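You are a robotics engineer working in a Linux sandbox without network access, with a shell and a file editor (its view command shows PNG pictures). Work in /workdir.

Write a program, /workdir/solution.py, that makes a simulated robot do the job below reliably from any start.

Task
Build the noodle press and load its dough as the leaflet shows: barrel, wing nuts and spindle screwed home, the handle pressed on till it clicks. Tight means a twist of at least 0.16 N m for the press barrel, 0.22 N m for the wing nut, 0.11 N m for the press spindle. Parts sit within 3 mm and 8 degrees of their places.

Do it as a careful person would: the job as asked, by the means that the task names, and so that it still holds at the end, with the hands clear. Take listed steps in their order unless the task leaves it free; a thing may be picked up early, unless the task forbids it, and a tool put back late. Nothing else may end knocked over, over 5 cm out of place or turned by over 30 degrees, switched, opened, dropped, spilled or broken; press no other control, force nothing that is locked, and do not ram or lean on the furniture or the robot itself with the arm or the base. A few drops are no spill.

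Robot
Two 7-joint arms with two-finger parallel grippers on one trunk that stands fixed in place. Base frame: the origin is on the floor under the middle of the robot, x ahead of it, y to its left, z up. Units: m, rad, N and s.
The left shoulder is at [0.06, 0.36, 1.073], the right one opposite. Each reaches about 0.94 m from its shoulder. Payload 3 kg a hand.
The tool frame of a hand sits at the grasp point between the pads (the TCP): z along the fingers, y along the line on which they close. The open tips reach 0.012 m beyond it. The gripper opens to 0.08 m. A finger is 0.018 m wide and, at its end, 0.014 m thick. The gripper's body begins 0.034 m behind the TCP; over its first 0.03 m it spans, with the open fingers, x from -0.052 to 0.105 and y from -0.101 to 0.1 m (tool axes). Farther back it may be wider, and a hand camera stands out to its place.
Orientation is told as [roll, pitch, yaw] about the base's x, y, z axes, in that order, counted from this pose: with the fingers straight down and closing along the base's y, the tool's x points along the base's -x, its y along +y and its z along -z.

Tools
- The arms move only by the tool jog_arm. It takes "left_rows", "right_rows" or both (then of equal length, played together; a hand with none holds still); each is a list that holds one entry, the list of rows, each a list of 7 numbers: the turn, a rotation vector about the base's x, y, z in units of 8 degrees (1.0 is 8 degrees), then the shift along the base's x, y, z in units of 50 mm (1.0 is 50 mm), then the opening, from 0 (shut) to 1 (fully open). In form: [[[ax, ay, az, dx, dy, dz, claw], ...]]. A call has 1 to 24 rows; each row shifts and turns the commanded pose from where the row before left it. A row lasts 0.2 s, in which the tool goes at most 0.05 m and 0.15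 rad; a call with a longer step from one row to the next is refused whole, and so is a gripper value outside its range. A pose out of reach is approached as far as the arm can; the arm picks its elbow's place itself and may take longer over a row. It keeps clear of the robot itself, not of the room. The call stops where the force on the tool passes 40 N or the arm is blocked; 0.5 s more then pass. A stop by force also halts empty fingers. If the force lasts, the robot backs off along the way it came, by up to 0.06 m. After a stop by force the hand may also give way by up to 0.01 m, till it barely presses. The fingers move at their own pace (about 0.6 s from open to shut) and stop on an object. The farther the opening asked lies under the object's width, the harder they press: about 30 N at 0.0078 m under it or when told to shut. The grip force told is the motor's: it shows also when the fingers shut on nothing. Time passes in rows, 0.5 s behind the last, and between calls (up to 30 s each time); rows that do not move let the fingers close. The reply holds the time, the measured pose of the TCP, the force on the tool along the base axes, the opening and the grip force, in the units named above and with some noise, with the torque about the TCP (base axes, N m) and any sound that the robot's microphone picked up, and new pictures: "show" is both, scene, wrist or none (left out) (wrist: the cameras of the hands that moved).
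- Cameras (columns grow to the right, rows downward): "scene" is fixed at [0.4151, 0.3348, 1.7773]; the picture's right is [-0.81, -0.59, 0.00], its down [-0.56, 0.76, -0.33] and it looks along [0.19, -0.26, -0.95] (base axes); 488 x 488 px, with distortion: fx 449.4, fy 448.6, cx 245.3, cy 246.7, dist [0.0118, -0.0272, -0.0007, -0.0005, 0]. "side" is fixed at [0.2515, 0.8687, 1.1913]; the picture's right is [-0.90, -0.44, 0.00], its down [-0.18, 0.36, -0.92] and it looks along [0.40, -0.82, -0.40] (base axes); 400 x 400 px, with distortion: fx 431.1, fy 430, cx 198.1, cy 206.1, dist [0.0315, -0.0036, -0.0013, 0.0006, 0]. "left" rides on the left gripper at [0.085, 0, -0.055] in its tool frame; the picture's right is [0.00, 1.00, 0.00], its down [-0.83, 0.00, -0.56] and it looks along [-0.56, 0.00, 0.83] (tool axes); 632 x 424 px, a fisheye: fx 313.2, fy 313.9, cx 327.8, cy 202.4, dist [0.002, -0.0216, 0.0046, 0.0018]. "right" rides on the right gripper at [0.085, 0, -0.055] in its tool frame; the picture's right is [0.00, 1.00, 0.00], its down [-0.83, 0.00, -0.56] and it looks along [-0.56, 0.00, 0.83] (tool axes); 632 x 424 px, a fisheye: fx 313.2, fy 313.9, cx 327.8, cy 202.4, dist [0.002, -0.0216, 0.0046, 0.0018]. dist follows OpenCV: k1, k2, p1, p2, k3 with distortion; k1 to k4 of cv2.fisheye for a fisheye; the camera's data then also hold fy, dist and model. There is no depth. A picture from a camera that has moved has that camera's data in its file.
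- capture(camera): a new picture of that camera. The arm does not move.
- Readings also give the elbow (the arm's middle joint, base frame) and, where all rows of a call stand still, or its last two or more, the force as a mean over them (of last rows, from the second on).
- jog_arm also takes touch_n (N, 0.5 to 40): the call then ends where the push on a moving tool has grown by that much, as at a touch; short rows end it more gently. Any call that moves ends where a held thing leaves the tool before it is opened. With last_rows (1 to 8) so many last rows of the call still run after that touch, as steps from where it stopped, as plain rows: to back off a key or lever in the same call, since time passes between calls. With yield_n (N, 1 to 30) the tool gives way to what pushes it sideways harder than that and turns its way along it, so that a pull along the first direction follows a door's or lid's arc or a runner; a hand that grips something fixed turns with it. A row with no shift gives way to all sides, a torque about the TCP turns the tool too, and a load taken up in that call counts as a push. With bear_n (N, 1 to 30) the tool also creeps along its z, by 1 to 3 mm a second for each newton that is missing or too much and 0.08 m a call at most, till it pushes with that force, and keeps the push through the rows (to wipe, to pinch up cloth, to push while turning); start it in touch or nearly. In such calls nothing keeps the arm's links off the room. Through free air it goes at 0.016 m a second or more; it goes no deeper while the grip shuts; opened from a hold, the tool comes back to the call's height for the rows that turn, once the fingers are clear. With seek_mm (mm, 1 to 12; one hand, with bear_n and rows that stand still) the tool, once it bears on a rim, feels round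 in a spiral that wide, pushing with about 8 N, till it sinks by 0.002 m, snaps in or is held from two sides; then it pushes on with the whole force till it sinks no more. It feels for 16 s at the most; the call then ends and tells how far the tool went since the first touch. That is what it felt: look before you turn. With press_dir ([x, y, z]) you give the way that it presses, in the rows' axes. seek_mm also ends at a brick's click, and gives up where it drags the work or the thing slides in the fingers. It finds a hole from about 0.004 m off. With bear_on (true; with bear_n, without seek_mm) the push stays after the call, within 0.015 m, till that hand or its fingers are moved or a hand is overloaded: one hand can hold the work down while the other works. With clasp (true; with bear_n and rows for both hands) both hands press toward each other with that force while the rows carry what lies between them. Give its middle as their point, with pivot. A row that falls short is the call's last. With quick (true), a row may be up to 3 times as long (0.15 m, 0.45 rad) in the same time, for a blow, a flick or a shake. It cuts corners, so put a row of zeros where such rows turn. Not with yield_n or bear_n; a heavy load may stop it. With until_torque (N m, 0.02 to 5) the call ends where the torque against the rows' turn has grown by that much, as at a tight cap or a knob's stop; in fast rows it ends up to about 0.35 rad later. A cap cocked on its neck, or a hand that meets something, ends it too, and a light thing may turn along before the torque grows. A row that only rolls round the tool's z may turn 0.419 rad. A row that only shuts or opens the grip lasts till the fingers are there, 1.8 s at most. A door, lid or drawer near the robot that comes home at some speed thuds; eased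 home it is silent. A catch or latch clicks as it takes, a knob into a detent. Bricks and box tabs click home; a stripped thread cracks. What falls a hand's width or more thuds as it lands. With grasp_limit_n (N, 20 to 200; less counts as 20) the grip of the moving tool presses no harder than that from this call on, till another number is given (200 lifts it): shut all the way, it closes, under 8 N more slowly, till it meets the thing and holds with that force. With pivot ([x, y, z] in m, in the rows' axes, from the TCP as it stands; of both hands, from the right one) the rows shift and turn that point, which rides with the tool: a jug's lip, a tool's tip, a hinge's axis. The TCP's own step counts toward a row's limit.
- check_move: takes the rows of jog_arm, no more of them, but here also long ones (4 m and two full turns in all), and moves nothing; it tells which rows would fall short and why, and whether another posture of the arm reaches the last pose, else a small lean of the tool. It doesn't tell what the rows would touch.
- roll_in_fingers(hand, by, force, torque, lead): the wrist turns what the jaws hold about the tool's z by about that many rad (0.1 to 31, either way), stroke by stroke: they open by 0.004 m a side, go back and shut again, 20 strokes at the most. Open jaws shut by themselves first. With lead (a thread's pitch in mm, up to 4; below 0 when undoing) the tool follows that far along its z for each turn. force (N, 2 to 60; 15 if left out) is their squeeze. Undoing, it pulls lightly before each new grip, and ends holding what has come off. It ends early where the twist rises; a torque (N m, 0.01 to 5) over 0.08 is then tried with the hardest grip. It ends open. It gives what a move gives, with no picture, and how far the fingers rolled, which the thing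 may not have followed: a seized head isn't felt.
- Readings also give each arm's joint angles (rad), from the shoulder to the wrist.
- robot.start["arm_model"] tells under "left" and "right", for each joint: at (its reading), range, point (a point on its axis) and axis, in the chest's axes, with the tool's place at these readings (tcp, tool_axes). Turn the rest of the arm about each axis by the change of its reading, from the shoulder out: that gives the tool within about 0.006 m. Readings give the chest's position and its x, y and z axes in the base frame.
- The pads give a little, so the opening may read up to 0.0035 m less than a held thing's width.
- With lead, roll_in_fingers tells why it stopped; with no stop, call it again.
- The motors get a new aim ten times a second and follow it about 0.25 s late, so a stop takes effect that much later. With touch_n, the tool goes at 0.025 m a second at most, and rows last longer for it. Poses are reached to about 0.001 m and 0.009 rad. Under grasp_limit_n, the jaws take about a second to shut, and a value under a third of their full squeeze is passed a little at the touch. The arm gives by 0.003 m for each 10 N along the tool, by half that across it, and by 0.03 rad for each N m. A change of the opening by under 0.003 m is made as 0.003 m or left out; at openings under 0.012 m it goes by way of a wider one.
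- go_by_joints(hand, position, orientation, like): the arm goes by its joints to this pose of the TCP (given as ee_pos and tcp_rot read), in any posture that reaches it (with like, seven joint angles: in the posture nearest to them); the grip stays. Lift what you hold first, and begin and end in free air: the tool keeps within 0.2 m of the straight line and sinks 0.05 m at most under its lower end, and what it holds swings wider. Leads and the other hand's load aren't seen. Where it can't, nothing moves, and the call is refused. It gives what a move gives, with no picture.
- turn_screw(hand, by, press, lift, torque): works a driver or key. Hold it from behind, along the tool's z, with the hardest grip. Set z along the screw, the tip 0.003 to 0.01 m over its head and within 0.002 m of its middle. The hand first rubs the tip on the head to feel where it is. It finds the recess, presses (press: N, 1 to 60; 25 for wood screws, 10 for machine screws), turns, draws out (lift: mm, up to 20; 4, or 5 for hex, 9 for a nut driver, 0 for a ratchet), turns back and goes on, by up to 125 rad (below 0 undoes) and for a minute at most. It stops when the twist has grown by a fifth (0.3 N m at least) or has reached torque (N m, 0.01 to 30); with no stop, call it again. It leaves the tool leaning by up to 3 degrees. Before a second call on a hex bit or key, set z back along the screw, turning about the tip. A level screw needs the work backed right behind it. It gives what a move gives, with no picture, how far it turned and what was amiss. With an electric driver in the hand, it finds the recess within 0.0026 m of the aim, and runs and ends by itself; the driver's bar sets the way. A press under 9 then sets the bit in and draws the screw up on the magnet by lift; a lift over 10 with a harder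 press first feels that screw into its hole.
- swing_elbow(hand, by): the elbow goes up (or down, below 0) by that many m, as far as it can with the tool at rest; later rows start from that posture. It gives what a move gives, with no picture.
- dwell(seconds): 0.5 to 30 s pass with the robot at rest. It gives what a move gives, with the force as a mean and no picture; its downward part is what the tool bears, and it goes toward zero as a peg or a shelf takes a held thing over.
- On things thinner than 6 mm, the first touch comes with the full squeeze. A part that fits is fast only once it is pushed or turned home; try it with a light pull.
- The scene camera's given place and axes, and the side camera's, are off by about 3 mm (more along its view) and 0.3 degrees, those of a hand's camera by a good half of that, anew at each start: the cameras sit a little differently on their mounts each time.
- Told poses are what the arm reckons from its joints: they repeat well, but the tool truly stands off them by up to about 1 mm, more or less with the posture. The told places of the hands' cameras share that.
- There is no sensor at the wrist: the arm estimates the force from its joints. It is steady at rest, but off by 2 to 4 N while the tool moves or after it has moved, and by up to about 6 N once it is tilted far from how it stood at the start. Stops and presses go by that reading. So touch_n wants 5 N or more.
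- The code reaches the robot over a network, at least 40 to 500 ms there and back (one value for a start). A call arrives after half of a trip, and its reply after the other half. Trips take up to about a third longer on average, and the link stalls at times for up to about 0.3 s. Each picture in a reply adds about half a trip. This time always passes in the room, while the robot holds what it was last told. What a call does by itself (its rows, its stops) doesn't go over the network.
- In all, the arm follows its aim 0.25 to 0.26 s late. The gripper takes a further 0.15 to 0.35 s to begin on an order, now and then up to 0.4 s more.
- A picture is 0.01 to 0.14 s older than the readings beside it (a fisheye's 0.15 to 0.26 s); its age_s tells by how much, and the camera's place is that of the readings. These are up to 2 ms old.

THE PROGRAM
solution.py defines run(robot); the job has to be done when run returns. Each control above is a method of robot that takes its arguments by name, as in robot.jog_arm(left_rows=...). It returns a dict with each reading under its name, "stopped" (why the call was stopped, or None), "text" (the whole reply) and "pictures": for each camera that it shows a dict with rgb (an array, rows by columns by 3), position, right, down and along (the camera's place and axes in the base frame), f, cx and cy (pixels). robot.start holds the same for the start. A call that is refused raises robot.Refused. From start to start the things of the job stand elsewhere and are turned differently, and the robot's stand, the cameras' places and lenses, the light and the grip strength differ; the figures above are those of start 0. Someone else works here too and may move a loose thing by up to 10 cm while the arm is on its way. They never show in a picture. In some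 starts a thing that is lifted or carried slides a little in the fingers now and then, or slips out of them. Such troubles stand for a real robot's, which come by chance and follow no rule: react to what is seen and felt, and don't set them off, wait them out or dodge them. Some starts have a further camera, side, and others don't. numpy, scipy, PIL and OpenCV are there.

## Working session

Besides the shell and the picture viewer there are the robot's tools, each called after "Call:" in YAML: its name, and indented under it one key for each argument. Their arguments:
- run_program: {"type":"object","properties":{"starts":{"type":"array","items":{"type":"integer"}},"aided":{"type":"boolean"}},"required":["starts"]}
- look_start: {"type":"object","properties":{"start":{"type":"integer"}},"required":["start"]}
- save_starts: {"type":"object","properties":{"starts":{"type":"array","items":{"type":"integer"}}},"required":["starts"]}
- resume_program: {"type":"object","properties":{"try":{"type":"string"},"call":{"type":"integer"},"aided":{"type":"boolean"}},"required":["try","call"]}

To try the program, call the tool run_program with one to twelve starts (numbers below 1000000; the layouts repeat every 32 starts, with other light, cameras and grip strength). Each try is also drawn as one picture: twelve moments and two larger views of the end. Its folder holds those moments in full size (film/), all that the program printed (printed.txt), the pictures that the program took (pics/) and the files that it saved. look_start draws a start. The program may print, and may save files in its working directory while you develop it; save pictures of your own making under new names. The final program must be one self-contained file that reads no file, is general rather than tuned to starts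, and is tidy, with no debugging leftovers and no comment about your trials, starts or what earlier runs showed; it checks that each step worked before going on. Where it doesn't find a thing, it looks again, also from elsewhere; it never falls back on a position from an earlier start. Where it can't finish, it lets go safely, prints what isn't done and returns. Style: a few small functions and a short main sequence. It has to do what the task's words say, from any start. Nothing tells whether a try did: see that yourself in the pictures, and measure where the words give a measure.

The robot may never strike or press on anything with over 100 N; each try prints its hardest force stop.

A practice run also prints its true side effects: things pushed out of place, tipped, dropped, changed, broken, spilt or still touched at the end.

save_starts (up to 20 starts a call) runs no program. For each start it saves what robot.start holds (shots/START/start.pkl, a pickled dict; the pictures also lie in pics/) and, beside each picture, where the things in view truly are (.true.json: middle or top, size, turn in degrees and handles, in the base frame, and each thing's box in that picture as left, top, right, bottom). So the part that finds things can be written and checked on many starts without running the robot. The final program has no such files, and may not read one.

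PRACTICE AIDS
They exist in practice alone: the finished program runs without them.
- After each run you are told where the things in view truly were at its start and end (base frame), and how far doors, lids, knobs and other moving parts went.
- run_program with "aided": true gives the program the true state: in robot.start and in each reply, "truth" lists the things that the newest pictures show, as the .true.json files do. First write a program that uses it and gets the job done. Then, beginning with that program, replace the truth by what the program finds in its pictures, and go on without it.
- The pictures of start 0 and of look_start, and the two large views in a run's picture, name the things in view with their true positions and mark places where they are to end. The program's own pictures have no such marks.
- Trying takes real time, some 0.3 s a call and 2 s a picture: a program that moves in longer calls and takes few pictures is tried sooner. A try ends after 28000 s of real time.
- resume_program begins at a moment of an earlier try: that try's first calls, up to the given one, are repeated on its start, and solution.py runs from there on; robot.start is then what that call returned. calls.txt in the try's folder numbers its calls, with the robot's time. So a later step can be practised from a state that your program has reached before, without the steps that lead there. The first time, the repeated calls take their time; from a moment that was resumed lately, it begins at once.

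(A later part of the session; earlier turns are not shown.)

```bash
cd /workdir; cat src/5_*.py; sed -n 1,250p src/6_job.py
```

```text
# ---------------------------------------------------------------- choosing grips and places

def awkwardness(arm, T, part, at, things):
    """How hard it is for the arm to hold the part, lying at `at`, from the tool pose T."""
    strain = arm.strain(T)
    if strain == np.inf:
        return strain
    jaws = fingers(part.grip(inv(T) @ at).opening)
    tips = min(gap(jaws, T, things) + 0.003, apply(T, skeleton(jaws))[:, 2].min() - TABLE + 0.004)
    body = min(gap(BODY, T, things + [(part.shape, at)]), apply(T, skeleton(BODY))[:, 2].min() - TABLE - 0.013)
    if min(tips, body) < 0.002:
        return np.inf
    return strain + 60 * max(0, 0.014 - tips) + 2 * (tips < 0.0035) + max(0, 0.02 / body - 1)


def grips(part):
    """The ways to grip a part, as costs with tool poses. The handle can also be taken by its bars,
    and a nut by the tips of its wings."""
    grip = GRIPS[part.kind]
    most = 60 if part.kind in PLATES else 30
    for yaw, pitch in product(np.arange(0, 360, 5) * DEG, np.arange(-most, most + 1, 10) * DEG):
        skew = abs(np.sin(yaw)) * (part.kind in WINGED)
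        if 0.51 < skew < 0.96 or skew > 0.3 and part.kind == 'handle':
            continue
        corner = turn([0, pitch, 0]) @ [0.0095 * np.sign(pitch), 0, -0.012]
        back = -corner[0] * (abs(pitch) > 35 * DEG)
        for x in (0, -0.038, 0.038) if part.kind == 'handle' and skew < 0.01 else (0,):
            T = part.pose @ upright((x, 0, 0), yaw) @ tool((back, grip.aside, grip.tip - corner[2]), 0, pitch)
            yield 2.5 * abs(pitch) + 0.5 * (pitch != 0) + 1.5 * skew + 1.2 * (x != 0), T


def stroke_start(arm, kind, seat):
    """The tool's yaw at which each stroke of a screwed part begins."""
    middle = arm.wrist(tool(seat[:3, 3]))[0] - 0.5 * arm.side
    if kind == 'barrel':
        middle = min(heading(seat), heading(seat) + np.pi, key=lambda yaw: abs(wrap(yaw - middle + 0.3 * arm.side)))
    return middle + THREADS[kind].stroke / 2


def choose_seat(arm, part, hold, seat, things):
    """The cost and the pose of the part, turned on its seat as suits the hand that holds it."""
    if part.kind in THREADS:
        across = np.pi / 2 * (part.grip(hold) is BY_THE_WINGS)
        yaws = [stroke_start(arm, part.kind, seat) - across - tool_angles(seat @ inv(hold))[2]]
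    else:
        yaws = np.arange(0, 2 * np.pi, np.pi if part.kind in (*PLATES, 'handle') else 5 * DEG)
    seats = [seat @ upright((0, 0, 0), yaw) for yaw in yaws]
    return cheapest([(arm.strain(at @ inv(hold)), at) for at in seats],
                    lambda at: awkwardness(arm, at @ inv(hold), part, at, things))


def choose_grip(arm, part, things, seat, failed):
    """The best tool pose for gripping a part, unlike those that have failed; for a part that is not
    round, if it can be, one that also serves on the seat."""
    def extra(T):
        cost = awkwardness(arm, T, part, part.pose, things)
        if cost < np.inf and seat is not None and part.kind in PLATES + WINGED:
            cost += min(5, choose_seat(arm, part, inv(T) @ part.pose, seat, things)[0])
        return cost + 2 * sum((T[:3, 1] @ other[:3, 1]) ** 4 for other in failed if apart(T, other) < 0.025)

    now = arm.now
    options = [(cost + arm.strain(T) + 0.2 * min(0.6, norm((now - T)[:3, :3])), T) for cost, T in grips(part)]
    return cheapest(options, extra)[1]


def choose_spot(arm, room, stand, things):
    """Where to lay the held part on the bare table: the tool's pose for it and the part's, once it lies."""
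    part, points = arm.part, skeleton(arm.part.shape)
    options = []
    leans = np.arange(-2, 3) * 15 * DEG
    for x, y, yaw in product(np.arange(0.35, 0.8, 0.025), np.arange(-0.1, 0.6, 0.025), np.arange(12) * 30 * DEG):
        flat = upright((x, y * arm.side, TABLE), yaw)
        handy = apart(flat, stand) > 0.2 and arm.stretch(tool(flat[:3, 3])) < 0.68
        if handy and room(apply(flat, points[::4])) > 0.015:
            options += [(2 * apart(flat, arm.now) + 3 * abs(lean), (flat, lean)) for lean in leans]

    def leaned(flat, lean):
        at = flat @ pose(axes=turn(lean * arm.hold[1, :3]))
        return raised(at, TABLE - apply(at, points)[:, 2].min())

    def extra(choice):
        at = leaned(*choice)
        return np.inf if gap(part.shape, at, things) < 0.02 else awkwardness(arm, at @ inv(arm.hold), part, at, things)

    choice = cheapest(options, extra)[1]
    return choice and (leaned(*choice) @ inv(arm.hold), choice[0])


# ---------------------------------------------------------------- the job

# Where the hands look from, as x, y of the left hand, y of the right one, and yaw; a second round if need be.
SURVEYS = ([(x, 0.3, -0.22, 0) for x in (0.79, 0.635, 0.48, 0.36)],
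           [(x, 0.4, -0.16, -80 * DEG) for x in (0.8, 0.62, 0.44)])
SEEN = 0.3


class Job:
    def __init__(self, robot):
        self.robot, self.arms = robot, (Arm(robot, 'left'), Arm(robot, 'right'))
        self.parts, self.stand, self.table = [], None, None
        self.steps, self.rests, self.failed_grips = list(STEPS), [], []

    def things(self, *without):
        return [(part.shape, part.pose) for part in self.parts if part not in without]

    def loose(self, kind):
        return [part for part in self.parts if part.kind == kind and not part.mounted]

    def arm_for(self, part):
        return min(self.arms, key=lambda arm: arm.stretch(tool(part.pose[:3, 3])))

    def base(self, step):
        """The mounted part on which the step's part is centred."""
        return next((part for part in self.parts if part.mounted and part.kind == step.on), None)

    def seat(self, step, height):
        T = self.stand.pose @ pose((step.x, 0, height))
        if self.base(step):
            T[:2, 3] = self.base(step).pose[:2, 3]
        return T

    def move_stand(self, T):
        """Notes the stand's new pose, with all that is mounted on it."""
        if abs(wrap(heading(T) - heading(self.stand.pose))) > np.pi / 2:
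            T = T @ upright((0, 0, 0), np.pi)
        change = T @ inv(self.stand.pose)
        for part in self.parts:
            if part.mounted:
                part.pose = change @ part.pose

    # ------------------------------------------------------------ getting about

    def ceiling(self, arm):
        """The height at which the hand and its load pass over everything."""
        top = max([TABLE + POST_TOP] + [apply(T, skeleton(shape))[:, 2].max() for shape, T in self.things(arm.part)])
        below = apply(arm.hold, skeleton(arm.part.shape))[:, 2].max() if arm.part else 0
        return top + 0.035 + max(0.04, below)

    def rise(self, arm):
        """Straight up out of whatever is near, then on to the ceiling."""
        height = self.ceiling(arm)
        for _ in range(3):
            now = arm.aimed
            if now[2, 3] > height - 0.008:
                return
            clear = no_lower(now, min(height, max(now[2, 3] + 0.06, TABLE + 0.16)))
            arm.jog(arm.rows() + arm.path((raised(now, 0.007), 0.008), (clear, 0.018),
                                          (arm.drawn_in(no_lower(now, height)), 0.035)) + arm.rows())
        if arm.now[2, 3] < height - 0.02:
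            raise Trouble(f'the {arm.name} hand is caught')

    def cruise(self, arm, goal):
        """Up and across, to over the goal."""
        over = arm.drawn_in(no_lower(goal, self.ceiling(arm)))
        if min(apart(arm.now, goal), apart(arm.now, over)) > 0.015 or norm(twist(arm.now, goal)) > 0.3:
            self.rise(arm)
            arm.travel(over)

    def descend(self, arm, goal):
        """To the goal from above, slowing down at the end."""
        self.cruise(arm, goal)
        end = goal[2, 3]
        heights = [z for z in (TABLE + POST_TOP + 0.01, end + 0.02) if end + 0.015 < z < arm.now[2, 3] - 0.01]
        arm.move(*[(arm.drawn_in(no_lower(goal, z)), 0.03) for z in sorted(heights, reverse=True)], (goal, 0.011))

    def park(self, *arms):
        for arm in arms:
            if apart(arm.now, arm.home) > 0.13 or arm.now[2, 3] < 0.97:
                self.rise(arm)
                self.cruise(arm, arm.home)

    def view_over(self, arm, T):
        """A picture from over T, with the other hand out of the way."""
        self.park(*[other for other in self.arms if other is not arm])
        self.rise(arm)
        self.cruise(arm, T)
        return arm.look()

    # ------------------------------------------------------------ finding

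    def survey(self, with_stand):
        """Finds all loose parts anew, and the stand if asked."""
        self.parts = [part for part in self.parts if part.mounted]
        missing, plans = ['stand'] * with_stand + [step.kind for step in self.steps], []
        for arm in self.arms:
            if arm.width < 0.075:
                self.rise(arm)
                arm.grip(0.08, 1)
        for stations, least in zip(SURVEYS, (0.76, 0.7)):
            plans += [Plan([self.view_over(arm, tool((x, ys[i], 1.06), yaw)) for x, *ys, yaw in stations])
                      for i, arm in enumerate(self.arms)]
            for part in recognise(missing, plans, [] if 'stand' in missing else self.things(), least):
                missing.remove(part.kind)
                if part.kind == 'stand' and self.stand:
                    self.move_stand(part.pose)
                else:
                    self.stand = part if part.kind == 'stand' else self.stand
                    self.parts.append(part)
            if not missing:
                break
        if not self.stand:
            raise Trouble('the stand was not found')
        self.rests = self.rests or [(RESTS[part.kind], part.pose) for part in self.parts if part.kind in RESTS]
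        self.table = Table(plans[:2], self.stand.pose)

    def calibrate(self, arm):
        """Finds how the camera sits on its mount, from four looks at the stand."""
        stand = self.stand.pose
        views = [self.view_over(arm, tool((*stand[:2, 3], z), arm.side * yaw * DEG) @ pose((0.06, 0, 0)))
                 for yaw, z in ((60, 1.03), (0, 1.0), (-60, 1.03), (-115, 1.0))]

        def place(x):
            for view in views:
                view.remount(x[6:])
            return stand @ nudge(x[:6])

        slack = [0.01, 0.01, 0.0003, 0, 0, 0.05] + [0.002] * 3 + [0.004] * 3
        x, score = adjust(self.stand.shape, views, place, slack, self.things(self.stand), start=8)
        if score < SEEN:
            raise StandMoved('the stand is not where it was seen')
        arm.mount = x[6:]
        self.move_stand(stand @ nudge(x[:6] * [1, 1, 0, 0, 0, 1]))

    def hiding(self, arm, part):
        """All that may hide the part from the arm's camera."""
        return self.things(part, arm.part) + ([(arm.part.shape, arm.now @ arm.hold)] if arm.part else [])

    def follow_stand(self, arm, view):
        """Notes where the view shows the stand; tells whether it does."""
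        T, score = refine('stand', self.stand.pose, [view], self.hiding(arm, self.stand), search)
        if score < SEEN:
            known = self.stand.pose
            for _, guess in Plan([view], 0.33, 0.33).guesses('stand', 3):
                self.move_stand(guess)
                T, score = best_of([(T, score), refine('stand', guess, [view], self.hiding(arm, self.stand), search)])
                self.move_stand(known)
        if score >= SEEN:
            self.move_stand(T)
        return score >= SEEN

    # ------------------------------------------------------------ making room

    def overreach(self, stand):
        """By how much the hardest step would overstretch its arm with the stand there."""
        stretches = [arm.stretch(tool(apply(stand, [step.x, 0, step.entry + GRIPS[step.kind].tip + 0.03])))
                     for step in self.steps for arm in map(self.arm_for, self.loose(step.kind))]
        return max(stretches, default=0) - 0.705

    def choose_stand_place(self, lifted):
        room, base = self.table.room([self.stand, *lifted]), skeleton(self.stand.shape[:1])
        shifts = product(np.arange(-0.24, 0.03, 0.01), np.arange(-0.14, 0.15, 0.01), [0])

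        def extra(T):
            free = room(apply(T, base))
            return np.inf if free < 0.01 or self.overreach(T) > -0.003 else 4 * max(0, 0.022 - free)

        return cheapest([(norm(shift), pose(shift) @ self.stand.pose) for shift in shifts], extra)[1]

    def bring_stand_near(self, excess):
        """Sees to it that the arms reach all of the press, clearing plates out of the way."""
        if self.overreach(self.stand.pose) <= excess:
            return
        goal = self.choose_stand_place([])
        if goal is not None:
            self.carry_stand(goal)
            return
        plates = [part for kind in PLATES for part in self.loose(kind)]
        goal = self.choose_stand_place(plates)
        if goal is None:
            raise Trouble('there is no room for the stand within reach')
        plate = min(plates, key=lambda part: gap(part.shape, part.pose, [(self.stand.shape, goal)]))
        self.pick(self.arm_for(plate), plate)
        self.put_down(self.arm_for(plate), goal)
        raise Retry(f'the {plate.kind} was cleared away')

    def post_grip(self, arm):
        """The hand on the nearer post, leaning away from the other one, and the way out from there."""
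        stand = self.stand.pose
        out = stand[:3, 0] * np.sign(stand[1, 0]) * arm.side
        leans = [tool(stand[:3, 3] + POST * out + 0.162 * UP, np.arctan2(-out[1], -out[0]), -lean * DEG)
                 for lean in (22, 26, 30, 34)]
        return next((T for T in leans if arm.stretch(raised(T, 0.04)) < 0.705), leans[-1]), pose(0.07 * out)

    def both(self, opening, shift, count):
        """Moves both hands alike; tells whether both still hold their posts."""
        self.arms[0].opening = self.arms[1].opening = opening
        rows = self.arms[0].rows(shift, count=count) + self.arms[0].rows()
        reply = self.robot.jog_arm(left_rows=[rows], right_rows=[rows])
        for arm in self.arms:
            arm.note(reply, rows)
        return not reply['stopped'] and all(0.003 < arm.width < 0.012 for arm in self.arms)

    def carry_stand(self, goal):
        """Carries the stand by its two posts, just over the table."""
        views = []
        for arm in self.arms:
            grip, out = self.post_grip(arm)
            arm.opening = 0.04
            self.descend(arm, arm.drawn_in(raised(out @ grip, 0.05)))
            views.append(arm.look())
        T, score = fit(self.stand.shape, self.stand.pose, views, (0.01, 0.01, 0, 0, 0, 0.2), self.things(self.stand), 8)
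        if score < SEEN / 2:
            raise StandMoved('the stand is not where it was seen')
        self.move_stand(T)
        for arm in self.arms:
            grip = self.post_grip(arm)[0]
            arm.move((raised(grip, 0.045), 0.015), rest=0)
            arm.feel((grip, 0.004))
        before = self.arms[0].now
        if self.both(0, (0, 0, 0), 2):
            if self.both(0, 0.018 * UP, 5):
                self.both(0, (goal - T)[:3, 3], int(apart(goal, T) / 0.007) + 4)
            self.both(0, -0.018 * UP, 9)
        self.move_stand(pose((self.arms[0].now - before)[:3, 3] * [1, 1, 0]) @ T)
        self.both(0.04, (0, 0, 0), 1)
        self.both(0.04, 0.05 * UP, 4)
        for arm in self.arms:
            arm.move((arm.drawn_in(self.post_grip(arm)[1] @ arm.now), 0.02), rest=0)

    # ------------------------------------------------------------ taking and putting down

    def pick(self, arm, part, seat=None):
        """Takes a part, after a look from high above and one from close by."""
        views = [self.view_over(arm, arm.easy(part.pose))]
        for _ in range(4):
            self.locate(part, views[:1] + views[1:][-1:])
            goal = choose_grip(arm, part, self.things(part) + self.rests, seat, self.failed_grips)
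            if goal is None:
                raise Retry(f'there is no free grip on the {part.kind}')
            grip = part.grip(inv(goal) @ part.pose)
            arm.opening = grip.opening
            if len(views) > 1 and apart(arm.now, goal) < 0.012 and norm(twist(arm.now, goal)) < 0.3:
                break
            self.descend(arm, raised(goal, 0.04))
            views.append(arm.look())
        arm.feel((raised(goal, 0.028), 0.005), (goal, 0.004))
        arm.part, arm.hold = part, inv(goal) @ part.pose
        if arm.now[2, 3] > goal[2, 3] + 0.005 or not self.close(arm):
```

```bash
cd /workdir; sed -n 250,510p src/6_job.py; cat dev/forced.py
```

```text
        if arm.now[2, 3] > goal[2, 3] + 0.005 or not self.close(arm):
            self.failed_grips.append(goal)
            self.give_up(arm, Retry(f'the {part.kind} was missed'), carried=False)
        arm.hold = inv(arm.now) @ part.pose
        arm.hold[1, 3] -= apply(arm.hold, [0, 0, grip.tip + 0.005])[1] + grip.aside
        self.rise(arm)
        self.check_hold(arm)

    def locate(self, part, views):
        """Fits a loose part to the views; the newest one has to show it, too."""
        others = self.things(part) + self.rests
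        T, score = refine(part.kind, part.pose, views, others, search)
        if part.kind in PLATES + WINGED:
            T, score = refine(part.kind, refine_turned(part.kind, T, views, others)[0], views, others, search)
        if len(views) > 1 and part.kind not in PLATES and T[2, 3] < TABLE + 0.02:
            T, score = refine_level(part.kind, T, views, others)
        if min(score, refine(part.kind, T, views[-1:], others)[1]) < SEEN:
            raise Retry(f'the {part.kind} is not where it was seen')
        part.pose = T

    def close(self, arm):
        """Shuts the grip; on dough only as far as it takes to hold it."""
        for opening in ((0.039, 0.036, 0.033) if arm.part.kind == 'dough' else (0,)):
            arm.grip(opening, 6 if opening else 2)
            if arm.holds(0.7):
                return True
        return False

    def check_hold(self, arm):
        if not arm.holds():
            self.give_up(arm, Retry(f'the {arm.part.kind} slipped'), carried=arm.width > 0.0008)

    def release(self, arm):
        arm.opening, arm.part = arm.part.grip(arm.hold).opening, None
        self.rise(arm)

    def put_down(self, arm, stand):
        """Puts the held part back; one that is not round goes on the bare table, clear of the stand's place."""
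        part = arm.part
        spot = part.kind in PLATES + WINGED and choose_spot(arm, self.table.room(), stand, self.things(part))
        goal, part.pose = spot or (part.pose @ inv(arm.hold), part.pose)
        self.descend(arm, raised(goal, 0.045))
        arm.feel((raised(goal, 0.008), 0.004), (raised(goal, -0.006), 0.002))
        self.release(arm)

    def give_up(self, arm, reason, carried=True):
        """Empties the hand and ends this try at the step."""
        if carried:
            self.put_down(arm, self.stand.pose)
        else:
            self.release(arm)
        raise reason

    # ------------------------------------------------------------ building

    def measure_hold(self, arm, view):
        """Finds how the part really sits in the fingers: it may have slid, or turned about the pads."""
        part, now, yaw = arm.part, arm.now, 0.03 * (arm.part.kind in PLATES + WINGED)
        slid = search(part.shape, now @ arm.hold, [view], (0.002, 0.0007, 0.003, 0, 0, yaw), about=now)
        turned = search(part.shape, slid[0], [view], (0.002, 0.0007, 0.003, 0, 0.06, yaw), about=now)
        plainly = turned[1] > slid[1] + 0.04 and norm(twist(slid[0], turned[0])) > 0.04
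        T, score = turned if plainly or part.kind in PLATES else slid
        if score > SEEN:
            arm.hold = inv(now) @ T

    def measure(self, arm, step):
        """Finds the held part and its place in one picture."""
        self.check_hold(arm)
        view, base = arm.look(), self.base(step)
        if step.kind != 'dough':
            self.measure_hold(arm, view)
        if not self.follow_stand(arm, view):
            self.give_up(arm, StandMoved('the stand is not where it was seen'))
        if base:
            T, score = fit(base.shape, base.pose, [view], (0.001, 0.001, 0, 0, 0, 0), self.hiding(arm, base))
            if score > SEEN:
                base.pose = T

    def aim(self, arm, step):
        """A function for the tool pose that holds the part at a height over its seat, turned as suits the hand."""
        at = choose_seat(arm, arm.part, arm.hold, self.seat(step, step.stop), self.things(arm.part))[1]
        if at is None:
            self.give_up(arm, Retry(f'the {step.kind} needs another grip'))
        turned = inv(self.seat(step, step.stop)) @ at
        return lambda height: self.seat(step, height) @ turned @ inv(arm.hold)

    def insert(self, arm, step):
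        """Brings the held part over its place and lowers it home."""
        self.cruise(arm, self.aim(arm, step)(step.entry))
        for _ in range(3):
            self.measure(arm, step)
            goal = self.aim(arm, step)
            self.descend(arm, goal(step.entry + 0.016))
            self.measure(arm, step)
            arm.move((goal(step.entry + 0.005), 0.008), rest=1)
            if self.lower(arm, goal(step.stop)[2, 3]):
                return
            arm.move((no_lower(arm.aimed, goal(step.entry + 0.025)[2, 3]), 0.006))
        self.give_up(arm, Retry(f'the {step.kind} does not go into its place'))

    def lower(self, arm, z):
        """Lowers the hand a little past z and eases off, feeling for the way in where the part catches."""
        seeks_left = 2
        for _ in range(8):
            now = arm.aimed
            way = now[2, 3] - z + 0.002
            legs = [(0.024, 0.002), (way - 0.008, 0.005)] if way > 0.045 else []
            arm.feel(*[(raised(now, -depth), step) for depth, step in legs + [(way, 0.002), (way - 0.0019, 0.002)]])
            if arm.now[2, 3] < z + 0.003:
                return True
            if arm.now[2, 3] > now[2, 3] - 0.0015:
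                if arm.part.kind == 'dough' or not seeks_left or not arm.holds():
                    break
                arm.jog(arm.rows() * 4, bear_n=8, seek_mm=3, press_dir=[0, 0, -1])
                seeks_left -= 1
        return False

    def regrip(self, arm, thread, yaw, shift=(0, 0, 0)):
        """Lets go of a screwed part, turns the hand back to the yaw and takes hold again."""
        arm.opening, back = thread.opening, wrap(yaw - arm.yaw - 2.5) + 2.5
        rows = arm.rows(shift) + arm.rows(spin=UP * back, count=int(abs(back) / 0.38) + 1) + arm.rows()
        arm.opening = 0
        arm.jog(rows + arm.rows())
        if not arm.holds():
            self.give_up(arm, Retry(f'the {arm.part.kind} was lost while turning it'), carried=False)

    def square_up(self, arm, step, yaw):
        """Sees to it that the hand stands upright and centred on a part that rests on its thread."""
        thread, height, resting = THREADS[step.kind], GRIPS[step.kind].tip + 0.012, arm.now @ arm.hold
        goal = tool((*apply(resting, UP * height)[:2], self.seat(step, step.stop + height)[2, 3]), yaw)
        if norm((goal - arm.now)[:3, 3]) > 0.0022 or norm(twist(arm.now, goal)) > 0.03:
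            arm.grip(thread.opening)
            arm.move((goal, 0.004))
            arm.move((goal, 0.004), rest=0)
            arm.hold = inv(goal) @ resting
            self.regrip(arm, thread, yaw)

    def screw(self, arm, step):
        """Turns the part in strokes till its twist stops the hand twice in a row. If the pads only
        slide on it, a light pull tells whether it is fast."""
        thread, home = THREADS[step.kind], self.seat(step, step.seat + GRIPS[step.kind].tip + 0.012)
        start, nearly = stroke_start(arm, step.kind, home), 2 * np.pi * thread.turns - 1.2
        self.square_up(arm, step, start)
        turned, left, stopped, began, aimed = 0, thread.stroke, False, arm.now, arm.now[:3, 3]
        while turned < nearly + 4 * np.pi:
            if left < 0.1:
                shift = 0.7 * (pivot(began, arm.now) - aimed) * [1, 1, 0]
                self.regrip(arm, thread, start, shift)
                left, began, aimed = thread.stroke, arm.now, aimed + shift
            gentle = stopped or turned > nearly - 0.1
            angle, before = left if gentle else min(left, nearly - turned), arm.yaw
            feed = np.clip(arm.now[2, 3] - home[2, 3], 0, thread.pitch * angle / (2 * np.pi))
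            rows = arm.rows(-UP * feed) + arm.rows(spin=-UP * angle, count=int(angle / (0.07 if gentle else 0.28)) + 1)
            ran = arm.jog(rows, until_torque=thread.twist + 0.16 if gentle else 0.55)
            angle = wrap(before - arm.yaw - 2.5) + 2.5
            if stopped and not ran and angle < 0.2:
                return
            turned, left, stopped = turned + angle, left - angle, not ran
        if arm.feel((raised(arm.aimed, 0.008), 0.002)):
            self.give_up(arm, Retry(f'the {step.kind} does not take its thread'))

    def press_on(self, arm, step):
        """Lets go of the handle and presses on its hub with the shut fingertips till it clicks."""
        hub = tool(self.seat(step, step.stop + arm.part.shape[0].z1 + 0.012)[:3, 3], arm.yaw)
        arm.opening = GRIPS[step.kind].opening
        arm.jog(arm.rows() + arm.path((raised(arm.aimed, 0.026), 0.008), (raised(hub, 0.01), 0.012)))
        arm.grip(0, 1)
        arm.feel((hub, 0.002))
        for force in (16, 23, 30):
            if not arm.clicked:
                arm.jog(arm.rows() * 12, bear_n=force)
        if not arm.clicked:
            arm.move((raised(hub, 0.002), 0.004))
            arm.jog(arm.path((raised(hub, -0.016), 0.0008)), touch_n=37)
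        arm.move((raised(hub, 0.008), 0.004), rest=0)
        if not arm.clicked:
            raise Trouble('the handle does not click')

    def inspect(self, arm, part, step):
        """Checks by eye that the part is on its seat, if need be from other sides."""
        play = 0.002 if step.kind in LOOSE_FITS else 0.0005
        for side in (0, 1.2, -1.2):
            seat = self.seat(step, step.seat)
            view = self.view_over(arm, arm.easy(seat, side)) if side else arm.look()
            self.follow_stand(arm, view)
            T = pose(self.seat(step, step.seat)[:3, 3], part.pose[:3, :3])
            slack = (play, play, 0.002, 0, 0, 0.2 * (step.kind in WINGED))
            found, score = fit(part.shape, T, [view], slack, self.things(part))
            if score > SEEN / 2 and apart(found, T) < 0.005 and abs(found[2, 3] - T[2, 3]) < 0.006:
                part.pose, part.mounted = T, True
                return
        raise Retry(f'the {step.kind} is not on its seat')

    def do(self, step):
        parts = self.loose(step.kind)
        if len(parts) < sum(other.kind == step.kind for other in self.steps):
            raise Retry(f'a {step.kind} is not to be seen')
        part, arm = parts[0], self.arm_for(parts[0])
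        self.bring_stand_near(0.007)
        self.pick(arm, part, self.seat(step, step.stop))
        arm.clicked = False
        self.insert(arm, step)
        if step.kind in THREADS:
            self.screw(arm, step)
        if step.kind == 'handle' and not arm.clicked:
            self.press_on(arm, step)
        part.pose = self.seat(step, step.seat)
        if step.kind in WINGED:
            part.pose = upright(part.pose[:3, 3], heading(arm.now @ arm.hold))
        self.release(arm)
        self.inspect(arm, part, step)
        self.steps.remove(step)

    def prepare(self):
        self.bring_stand_near(0)
        for arm in self.arms[::-1]:
            self.calibrate(arm)
        self.bring_stand_near(0.004)

    def persist(self, action, *arguments):
        """Carries out an action, looking at everything anew before each further try."""
        for tries_left in range(4, -1, -1):
            try:
                return action(*arguments)
            except Retry as reason:
                if not tries_left:
                    raise Trouble(reason) from None
                print(f'Looking again: {reason}.')
                self.survey(isinstance(reason, StandMoved))

    def finish(self):
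        """Lets go of what is still held and takes the hands away."""
        for arm in self.arms:
            if arm.part and apart(arm.now, self.stand.pose) < 0.07 and arm.now[2, 3] < self.ceiling(arm) - 0.03:
                self.release(arm)
            elif arm.part:
                self.put_down(arm, self.stand.pose)
            self.park(arm)


def run(robot):
    job = Job(robot)
    try:
        job.survey(with_stand=True)
        job.persist(job.prepare)
        for step in STEPS:
            job.persist(job.do, step)
        print('The press is built and loaded.')
    except (Trouble, robot.Refused) as reason:
        print(f'Stopped: {reason}. Not done: ' + ', '.join(step.name for step in job.steps) + '.')
    try:
        job.finish()
    except (Trouble, robot.Refused) as reason:
        print(f'The hands could not be taken away: {reason}.')
"""Forces the rarer nut grips and lays the disc on the tray floor first."""
import sys; sys.path.insert(0,'/workdir/dev')
import spy, main as M, numpy as np
from main import *
def go(robot):
    seed=int(abs(robot.start['left_ee_pos'][0]*1e4+robot.start['right_ee_pos'][1]*1e4)); state=dict(n=0,disc=seed%2==0,bowl=None)
    VAR=[(90,0),(75,0),(90,30),(30,0),(80,20),(30,20)]; allg=M.grips
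    def some(part):
        out=list(allg(part))
        if part.kind!='nut' or state['n'] is None: return out
        skew,lean=VAR[(seed//2+3*state['n'])%6]; keep=[]
        for c,T in out:
            H=inv(T)@part.pose
            if abs(np.arcsin(min(1,abs(H[1,0])))/DEG-skew)<2 and abs(np.arccos(min(1,-H[2,2]))/DEG-lean)<2: keep.append((c,T))
        spy.log('    forced',skew,lean,len(keep)); return keep+[(c+20,T) for c,T in out]
    M.grips=some; pick=M.Job.pick; do=M.Job.do
    def p2(self,arm,part,seat=None):
        if part.kind=='bowl' and state['bowl'] is None: state['bowl']=part.pose[:2,3].copy()
        pick(self,arm,part,seat)
        if part.kind=='disc' and state['disc']:
            state['disc']=False; part.pose=upright([*state['bowl'],.746],heading(part.pose)); self.give_up(arm,Retry('test: disc laid flat'))
    def d2(self,step):
        try: do(self,step)
        except Retry:
            if step.kind=='nut': state['n']=None
            raise
        if step.kind=='nut': state['n']=1
    M.Job.pick=p2; M.Job.do=d2
    spy.go(robot,retries=6,seconds=1500)
```

```bash
cd /workdir; cat dev/spy.py; cat dev/brief.sh; cat dev/tl2.py; for s in 240 246 251 252; do echo == $s; tail -25 runs/038_start$s/log.txt | cut -c1-220; done
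```

```text
"""Development logging around main.py: writes log.txt and fits.pkl in the run's folder."""
import sys,time,pickle,traceback
sys.path.insert(0,'/workdir/dev')
import main as M, numpy as np
from main import *
LOG=open('log.txt','w'); FITS=[]; CALLS=[]; N=[0,0.]; T0=time.time(); RETRIES=[0]; LIMIT=[3,1500]
class Abort(BaseException): pass
def log(*a): print('#%d %.0fs r%.0f'%(*N,time.time()-T0),*a,file=LOG,flush=True)
def mm(v): return np.round(np.asarray(v)*1000,1).tolist()
def fmt(T): return ('%s%s'%(mm(T[:3,3]),np.round(Rotation.from_matrix(T[:3,:3]).as_euler('xyz',degrees=True),1).tolist())).replace(', ',',')
def chain():
    f=sys._getframe(2); out=[]
    while f: out.append(f.f_code.co_name); f=f.f_back
    return [o for o in out if o not in ('jog','move','feel','call','w','wait','<listcomp>')][:1]
class Spy:
    def __init__(s,robot): s.r=robot; s.start=robot.start; s.Refused=robot.Refused
    def __getattr__(s,f):
        def call(**k):
            if N[1]>LIMIT[1]: raise Abort('sim time')
            r=getattr(s.r,f)(**k); N[0]+=1; N[1]=r.get('time',N[1])
            if f=='capture': r['pictures'][k['camera']]['n']=N[0]
            CALLS.append((N[0],f,chain(),k,dict({a:b for a,b in r.items() if a not in('pictures','text')},real=time.time()-T0)))
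            h='left' if 'left_rows' in k or k.get('hand')=='left' else 'right'
            if f!='capture' and (r['stopped'] or r.get('heard') or 'bear_n' in k):
                log('   ',chain()[0],h,mm(r[h+'_ee_pos']),'F',list(r[h+'_force']),'Tz',r[h+'_wrist_torque'][2],'w',r[h+'_gripper_width'],'g',r[h+'_grip_force'],str(r['stopped']).replace('the force on the tool changed by as much as was asked','TOUCH').split('; the commanded')[0][-70:],r.get('heard',''))
            return r
        return call
def stack():
    f=sys._getframe(2); names=[]
    while f: names.append(f.f_code.co_name); f=f.f_back
    return names
SKIP=('refine','<genexpr>','<listcomp>','w','search','fit','best_of','refine_turned','refine_level')
def record(fn,name):
    def w(shape,T,views,slack,others=(),*a,**k):
        R,sc=fn(shape,T,views,slack,others,*a,**k); names=stack()
        if 'sightings' not in names and not (name=='fit' and 'search' in names):
            kind=[x for x in SHAPES if SHAPES[x]==shape]; tag=[n for n in names if n not in SKIP][0]; about=k.get('about')
            FITS.append(dict(tag=tag,kind=kind[0] if kind else None,shape=shape,T0=T,T=R,score=sc,slack=slack,others=list(others),about=about,views=[(v.picture.get('n'),{k:x for k,x in v.picture.items() if k!='rgb'},v.hand,v.pose) for v in views]))
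            if tag in('measure_hold','follow_stand','measure','inspect','carry_stand'):
                F=T if about is None else about; log('   ',tag,kind[0],'%.2f'%sc,'d',fmt(inv(F)@R@inv(T)@F))
        return R,sc
    return w
M.fit=record(M.fit,'fit'); M.search=record(M.search,'search')
M.refine.__defaults__=((),M.fit)
def wrapm(name,before=None,after=None):
    f=getattr(M.Job,name)
    def w(self,*a,**k):
        if before: log(name,before(self,*a,**k))
        try: r=f(self,*a,**k)
        except (M.Retry,M.Trouble) as e:
            if not hasattr(e,'told'):
                e.told=1; log('!!',name,e); RETRIES[0]+=1
                if RETRIES[0]>LIMIT[0]: raise Abort('retries')
            raise
        if after: log('   ',name,after(self,r,*a,**k))
        return r
    setattr(M.Job,name,w)
def rel(j,a): return fmt(inv(j.stand.pose)@a.now@a.hold)
wrapm('survey',after=lambda j,r,*a,**k:' '.join('%s%s'%(p.kind[:4],np.round(p.pose[:3,3]*1000).astype(int).tolist()) for p in j.parts if not p.mounted or p is j.stand).replace(', ',','))
wrapm('calibrate',after=lambda j,r,a:'%s mount %s stand %s'%(a.name,mm(a.mount),fmt(j.stand.pose)))
wrapm('carry_stand',before=lambda j,s:fmt(s))
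wrapm('do',before=lambda j,s:s.name)
wrapm('locate',after=lambda j,r,p,v:'%s %s %.2f'%(p.kind,fmt(p.pose),max([f['score'] for f in FITS[-14:] if f['T'] is p.pose]+[0])))
wrapm('close',after=lambda j,r,a:'%s w %.4f g %.1f open %.3f z %.1f'%(r,a.width,a.read('grip_force'),a.opening,a.now[2,3]*1000))
wrapm('lower',after=lambda j,r,a,z:'%s %s F %s'%(r,rel(j,a),a.read('force').tolist()))
wrapm('put_down',before=lambda j,a,s:a.part.kind)
wrapm('screw',after=lambda j,r,a,s:'z %.1f Tz %.2f'%(a.now[2,3]*1000,a.read('wrist_torque')[2]))
def go(robot,fn=None,retries=3,seconds=1500):
    LIMIT[:]=retries,seconds
    try: (fn or M.run)(Spy(robot))
    except (Exception,Abort): log(traceback.format_exc()); print(traceback.format_exc()[-300:])
    finally:
        log('END'); pickle.dump(FITS,open('fits.pkl','wb')); pickle.dump(CALLS,open('calls.pkl','wb'))
#!/bin/bash
# brief.sh RUN : the log without routine lines
grep -vE "(follow_stand stand|measure_hold [a-z]+|measure [a-z]+|inspect [a-z]+) 0\.[5-9]" $1/log.txt | grep -vE "locate .* 0\.[5-9][0-9]$|close True|screw z|  File|^    " | sed -E 's/stopped in row//; s/\((left|right) hand\)//; s/the torque grew by the amount asked/TQ/; s/ r[0-9]+ +/ /; s/, /,/g' | cut -c1-${2:-150}
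"""tl2.py RUN a b : timeline of a self-contained run."""
import sys,glob,json,numpy as np
run=sys.argv[1]; a,b=(int(x) for x in sys.argv[2:4])
P=[]
for f in sorted(glob.glob(run+'/pics/*.json')):
    n=f.split('/')[-1][:-5]
    if 'true' in n or n[:3]=='000': continue
    d=json.load(open(f)); A=np.array([d['right'],d['down'],d['along']]); z=-.56*A[1]+.83*A[2]; x=-.83*A[1]-.56*A[2]
    p=np.array(d['position'])-.085*x+.055*z
    P.append('[%s %.0f,%.0f,%.0f%s]'%(n[:5].replace('_',''),*(p*1000),' lean%.0f'%np.degrees(np.arccos(-z[2]/np.linalg.norm(z))) if z[2]>-.998 else ''))
P=iter(P); t0=0; out=[]
for l in open(run+'/calls.txt'):
    n,t,_,f=l.split()[:4]; n=int(n); t=float(t)
    s='#%d'%n+next(P)+'\n' if f=='capture' else ('G' if f[0]=='g' else '')+'%.1f'%(t-t0)
    t0=t
    if a<=n<=b: out.append(s)
print(' '.join(out))
== 240
#94 228s r859     close True w 0.0510 g 39.2 open 0.000 z 765.4
#95 232s r877 put_down disc
#98 241s r929     put_down left [687.1, 414.4, 756.2] F [0.1, -1.4, -1.8] Tz 0.03 w 0.051 g 39.7 stopped in row 18 (left hand): TOUCH 
#99 246s r945 !! do test: disc laid flat
#117 270s r1024     survey stan[664,68,740] nut[640,-116,744] doug[550,-192,744] spac[745,-111,744] brid[796,400,753] spac[745,-166,744] barr[663,283,744] doug[549,-119,744] pist[549,-285,744] hand[744,-256,744] nut[639,
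#117 270s r1024 do disc in the cradle
#119 289s r1065     locate disc [685.6,413.7,743.0][0.0,0.0,0.0] 0.83
#122 294s r1080     locate disc [685.9,414.5,744.0][0.0,0.0,0.0] 0.66
#124 301s r1112     close True w 0.0510 g 39.0 open 0.000 z 756.3
#127 308s r1154     measure_hold disc 0.90 d [0.6,-0.3,-1.0][0.0,0.0,0.0]
#127 308s r1154     measure_hold disc 0.92 d [-0.3,-0.0,0.3][-0.0,-0.3,0.0]
#127 308s r1154     follow_stand stand 0.70 d [0.1,0.3,0.0][0.0,0.0,-0.1]
#127 308s r1154     measure cradle 0.69 d [0.3,-0.3,0.0][0.0,0.0,-0.0]
#128 311s r1165     descend left [664.9, 68.0, 856.6] F [-0.6, -1.3, 0.0] Tz 0.03 w 0.018 g 0.1 stopped in row 8 (left hand): the held thing left the tool 
#130 316s r1179 !! do the disc slipped
#159 378s r1359     survey stan[663,68,740] doug[550,-192,744] nut[640,-116,744] spac[746,-111,744] brid[795,400,753] doug[549,-119,744] barr[663,283,744] spac[745,-166,744] pist[549,-285,744] nut[639,-281,744] hand[744,
#159 378s r1359 do disc in the cradle
#159 378s r1359 !! do a disc is not to be seen
#188 448s r1550     survey stan[663,68,740] nut[640,-116,744] doug[550,-192,744] spac[746,-111,744] brid[796,400,752] doug[549,-118,744] barr[664,283,744] spac[745,-166,744] pist[549,-285,744] nut[639,-281,744] spin[665,
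#188 448s r1550 do disc in the cradle
#188 448s r1550 !! do a disc is not to be seen
#217 516s r1769     survey stan[663,68,740] doug[550,-192,744] nut[640,-116,744] barr[664,283,744] brid[795,400,754] doug[549,-119,744] spac[746,-111,744] pist[549,-285,744] spac[745,-165,744] nut[639,-281,744] hand[745,
#217 516s r1769 do disc in the cradle
#217 516s r1769 !! do a disc is not to be seen
#218 523s r1785 END
== 246
#66 144s r672     inspect cradle 0.69 d [-0.1,0.0,-0.7][0.0,0.0,0.0]
#66 144s r672 do disc in the cradle
#68 148s r683     locate disc [520.9,248.7,753.0][0.0,0.0,0.0] 0.92
#70 151s r693     locate disc [520.8,247.6,753.0][0.0,0.0,0.0] 0.55
#71 154s r704     pick left [520.7, 247.4, 765.0] F [-1.3, -0.9, 1.9] Tz -0.08 w 0.0657 g 0.1 stopped in row 11 (left hand): TOUCH 
#72 156s r715     close True w 0.0509 g 42.3 open 0.000 z 765.1
#75 162s r748     measure_hold disc 0.82 d [1.3,0.3,-1.2][0.0,0.0,0.0]
#75 162s r748     measure_hold disc 0.84 d [-0.2,-0.0,0.2][-0.0,-0.3,0.0]
#75 162s r748     follow_stand stand 0.70 d [0.3,0.8,0.0][0.0,0.0,0.2]
#75 162s r748     measure cradle 0.68 d [-0.4,-1.1,0.0][0.0,0.0,-0.0]
#76 165s r761     descend left [668.6, 61.2, 851.5] F [-1.4, 0.3, 1.1] Tz -0.13 w 0.0407 g 0.0 stopped in row 9 (left hand): the held thing left the tool 
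#78 169s r771 !! do the disc slipped
#107 220s r926     survey stan[667,62,740] spac[701,-113,744] spac[701,-168,744] doug[503,-194,744] hand[699,-259,744] doug[504,-118,744] barr[617,279,744] spin[619,-208,744] pist[502,-286,744] brid[774,458,745] nut[593,
#107 220s r926 do disc in the cradle
#107 220s r926 !! do a disc is not to be seen
#136 276s r1091     survey stan[667,62,740] spac[701,-114,744] spac[700,-169,744] brid[772,456,748] nut[594,-283,744] doug[504,-194,744] spin[620,-208,744] nut[595,-118,744] hand[699,-259,744] doug[505,-118,744] barr[617
#136 276s r1091 do disc in the cradle
#136 276s r1091 !! do a disc is not to be seen
#165 334s r1267     survey stan[667,62,740] spac[701,-114,744] spac[701,-169,744] doug[504,-194,744] spin[619,-208,744] hand[700,-259,744] brid[772,455,749] doug[504,-118,744] barr[617,279,744] nut[594,-283,744] nut[595,
#165 334s r1267 do disc in the cradle
#165 334s r1267 !! do a disc is not to be seen
#194 392s r1445     survey stan[667,62,740] nut[593,-282,744] spac[702,-113,744] spac[701,-168,744] brid[773,456,747] doug[504,-194,744] barr[617,279,744] nut[595,-118,744] spin[619,-208,744] doug[505,-118,744] pist[503,
#194 392s r1445 do disc in the cradle
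#194 392s r1445 !! do a disc is not to be seen
#195 398s r1460 END
== 251
#77 168s r694     close True w 0.0658 g 32.8 open 0.000 z 769.8
#80 175s r721     measure_hold cradle 0.50 d [1.5,0.3,4.1][0.0,0.0,3.3]
#80 175s r721     measure_hold cradle 0.60 d [-0.6,-0.1,0.5][-0.0,1.4,-0.3]
#80 175s r722     follow_stand stand 0.68 d [-0.5,-0.4,0.0][0.0,0.0,-0.1]
#82 178s r733     measure_hold cradle 0.59 d [-0.0,-0.4,0.1][-0.0,0.0,0.0]
#82 178s r733     measure_hold cradle 0.59 d [0.0,0.0,0.0][-0.0,-0.0,0.0]
#82 178s r734     follow_stand stand 0.64 d [-0.3,0.2,0.0][0.0,0.0,0.0]
#85 188s r766     lower left [663.1, 46.5, 831.0] F [0.8, -5.8, 0.8] Tz -0.11 w 0.006 g 32.6 stopped in row 12 (left hand): the held thing left the tool 
#86 190s r773     lower left [662.8, 46.5, 830.0] F [0.9, -3.2, 1.3] Tz 0.1 w 0.0057 g 33.0 stopped in row 3 (left hand): TOUCH 
#86 190s r773     lower False [-7.3,4.3,63.8][0.3,0.6,-0.3] F [0.9, -3.2, 1.3]
#87 191s r779     insert left [664.4, 48.9, 854.5] F [0.6, -0.5, 0.9] Tz -0.06 w 0.0 g 24.6 stopped in row 5 (left hand): the held thing left the tool 
#88 194s r785 !! do the cradle slipped
#117 261s r1007     survey stan[666,54,740] spac[696,-110,744] barr[610,255,744] doug[499,-191,744] nut[590,-280,744] spac[695,-165,744] brid[750,416,749] pist[499,-285,744] disc[510,240,753] spin[615,-205,744] doug[502,
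#117 261s r1007 do cradle over the posts
#117 261s r1007 !! do a cradle is not to be seen
#146 350s r1275     survey stan[666,54,740] spac[696,-110,744] brid[749,414,751] doug[500,-191,744] spac[695,-165,744] hand[695,-255,744] barr[610,255,744] nut[590,-280,744] disc[509,240,753] pist[499,-285,744] doug[500,
#146 350s r1275 do cradle over the posts
#146 350s r1275 !! do a cradle is not to be seen
#175 441s r1535     survey stan[666,54,740] spac[696,-110,744] brid[749,414,751] doug[500,-191,744] barr[610,255,744] nut[590,-280,744] doug[500,-116,744] spac[695,-165,744] pist[500,-285,744] hand[695,-255,744] nut[590,
#175 441s r1535 do cradle over the posts
#175 441s r1535 !! do a cradle is not to be seen
#204 526s r1824     survey stan[666,54,740] brid[749,414,751] spac[696,-109,744] doug[500,-191,744] barr[610,255,744] doug[500,-116,744] pist[500,-285,744] nut[590,-280,744] spin[615,-205,744] disc[510,240,753] spac[695,
#204 526s r1824 do cradle over the posts
#204 526s r1824 !! do a cradle is not to be seen
#205 555s r1889 END
== 252
#310 778s r3823     lower right [666.1, 102.1, 934.6] F [3.8, 2.3, -0.2] Tz -0.23 w 0.0147 g 42.4 stopped in row 4 (right hand): TOUCH 
#310 778s r3823     lower False [64.5,4.0,179.0][0.8,-1.3,-132.3] F [3.8, 2.3, -0.2]
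#312 780s r3849     measure_hold nut 0.44 d [-3.7,-0.4,4.4][0.0,0.0,3.2]
#312 780s r3850     measure_hold nut 0.45 d [0.9,0.2,-0.2][-0.0,-1.9,0.6]
#312 780s r3850     follow_stand stand 0.47 d [-6.9,5.8,0.0][0.0,0.0,2.8]
#314 784s r3863     measure_hold nut 0.45 d [-0.0,0.0,-0.2][0.0,-0.0,-0.1]
#314 784s r3863     measure_hold nut 0.48 d [0.3,0.2,0.3][-0.0,-1.9,0.5]
#314 784s r3864     follow_stand stand 0.46 d [-1.2,-3.5,0.0][0.0,0.0,-0.1]
#316 790s r3892     lower right [667.4, 88.4, 938.3] F [0.9, 0.8, -0.3] Tz -0.09 w 0.0147 g 43.0 stopped in row 9 (right hand): TOUCH 
#316 790s r3892     lower True [60.1,-0.8,177.4][0.0,-0.1,-139.1] F [0.9, 0.8, -0.3]
#321 800s r3963     rise right [667.2, 88.6, 995.1] F [0.0, 0.9, -0.6] Tz -0.1 w 0.0301 g 0.0 None thud
#321 800s r3963 !! screw the nut was lost while turning it
#352 851s r4132     survey stan[667,28,740] hand[695,-255,744] spin[615,-205,744]
#352 851s r4132 do second wing nut screwed on
#352 851s r4132 !! do a nut is not to be seen
#381 901s r4299     survey stan[667,28,740] hand[695,-255,744] spin[615,-205,744]
#381 901s r4299 do second wing nut screwed on
#381 901s r4299 !! do a nut is not to be seen
#410 952s r4479     survey stan[667,28,740] hand[695,-255,744] spin[615,-205,744]
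#410 952s r4479 do second wing nut screwed on
#410 952s r4479 !! do a nut is not to be seen
#439 1002s r4644     survey stan[667,28,740] spin[615,-205,744] hand[695,-255,744]
#439 1002s r4644 do second wing nut screwed on
#439 1002s r4644 !! do a nut is not to be seen
#440 1007s r4657 END
```

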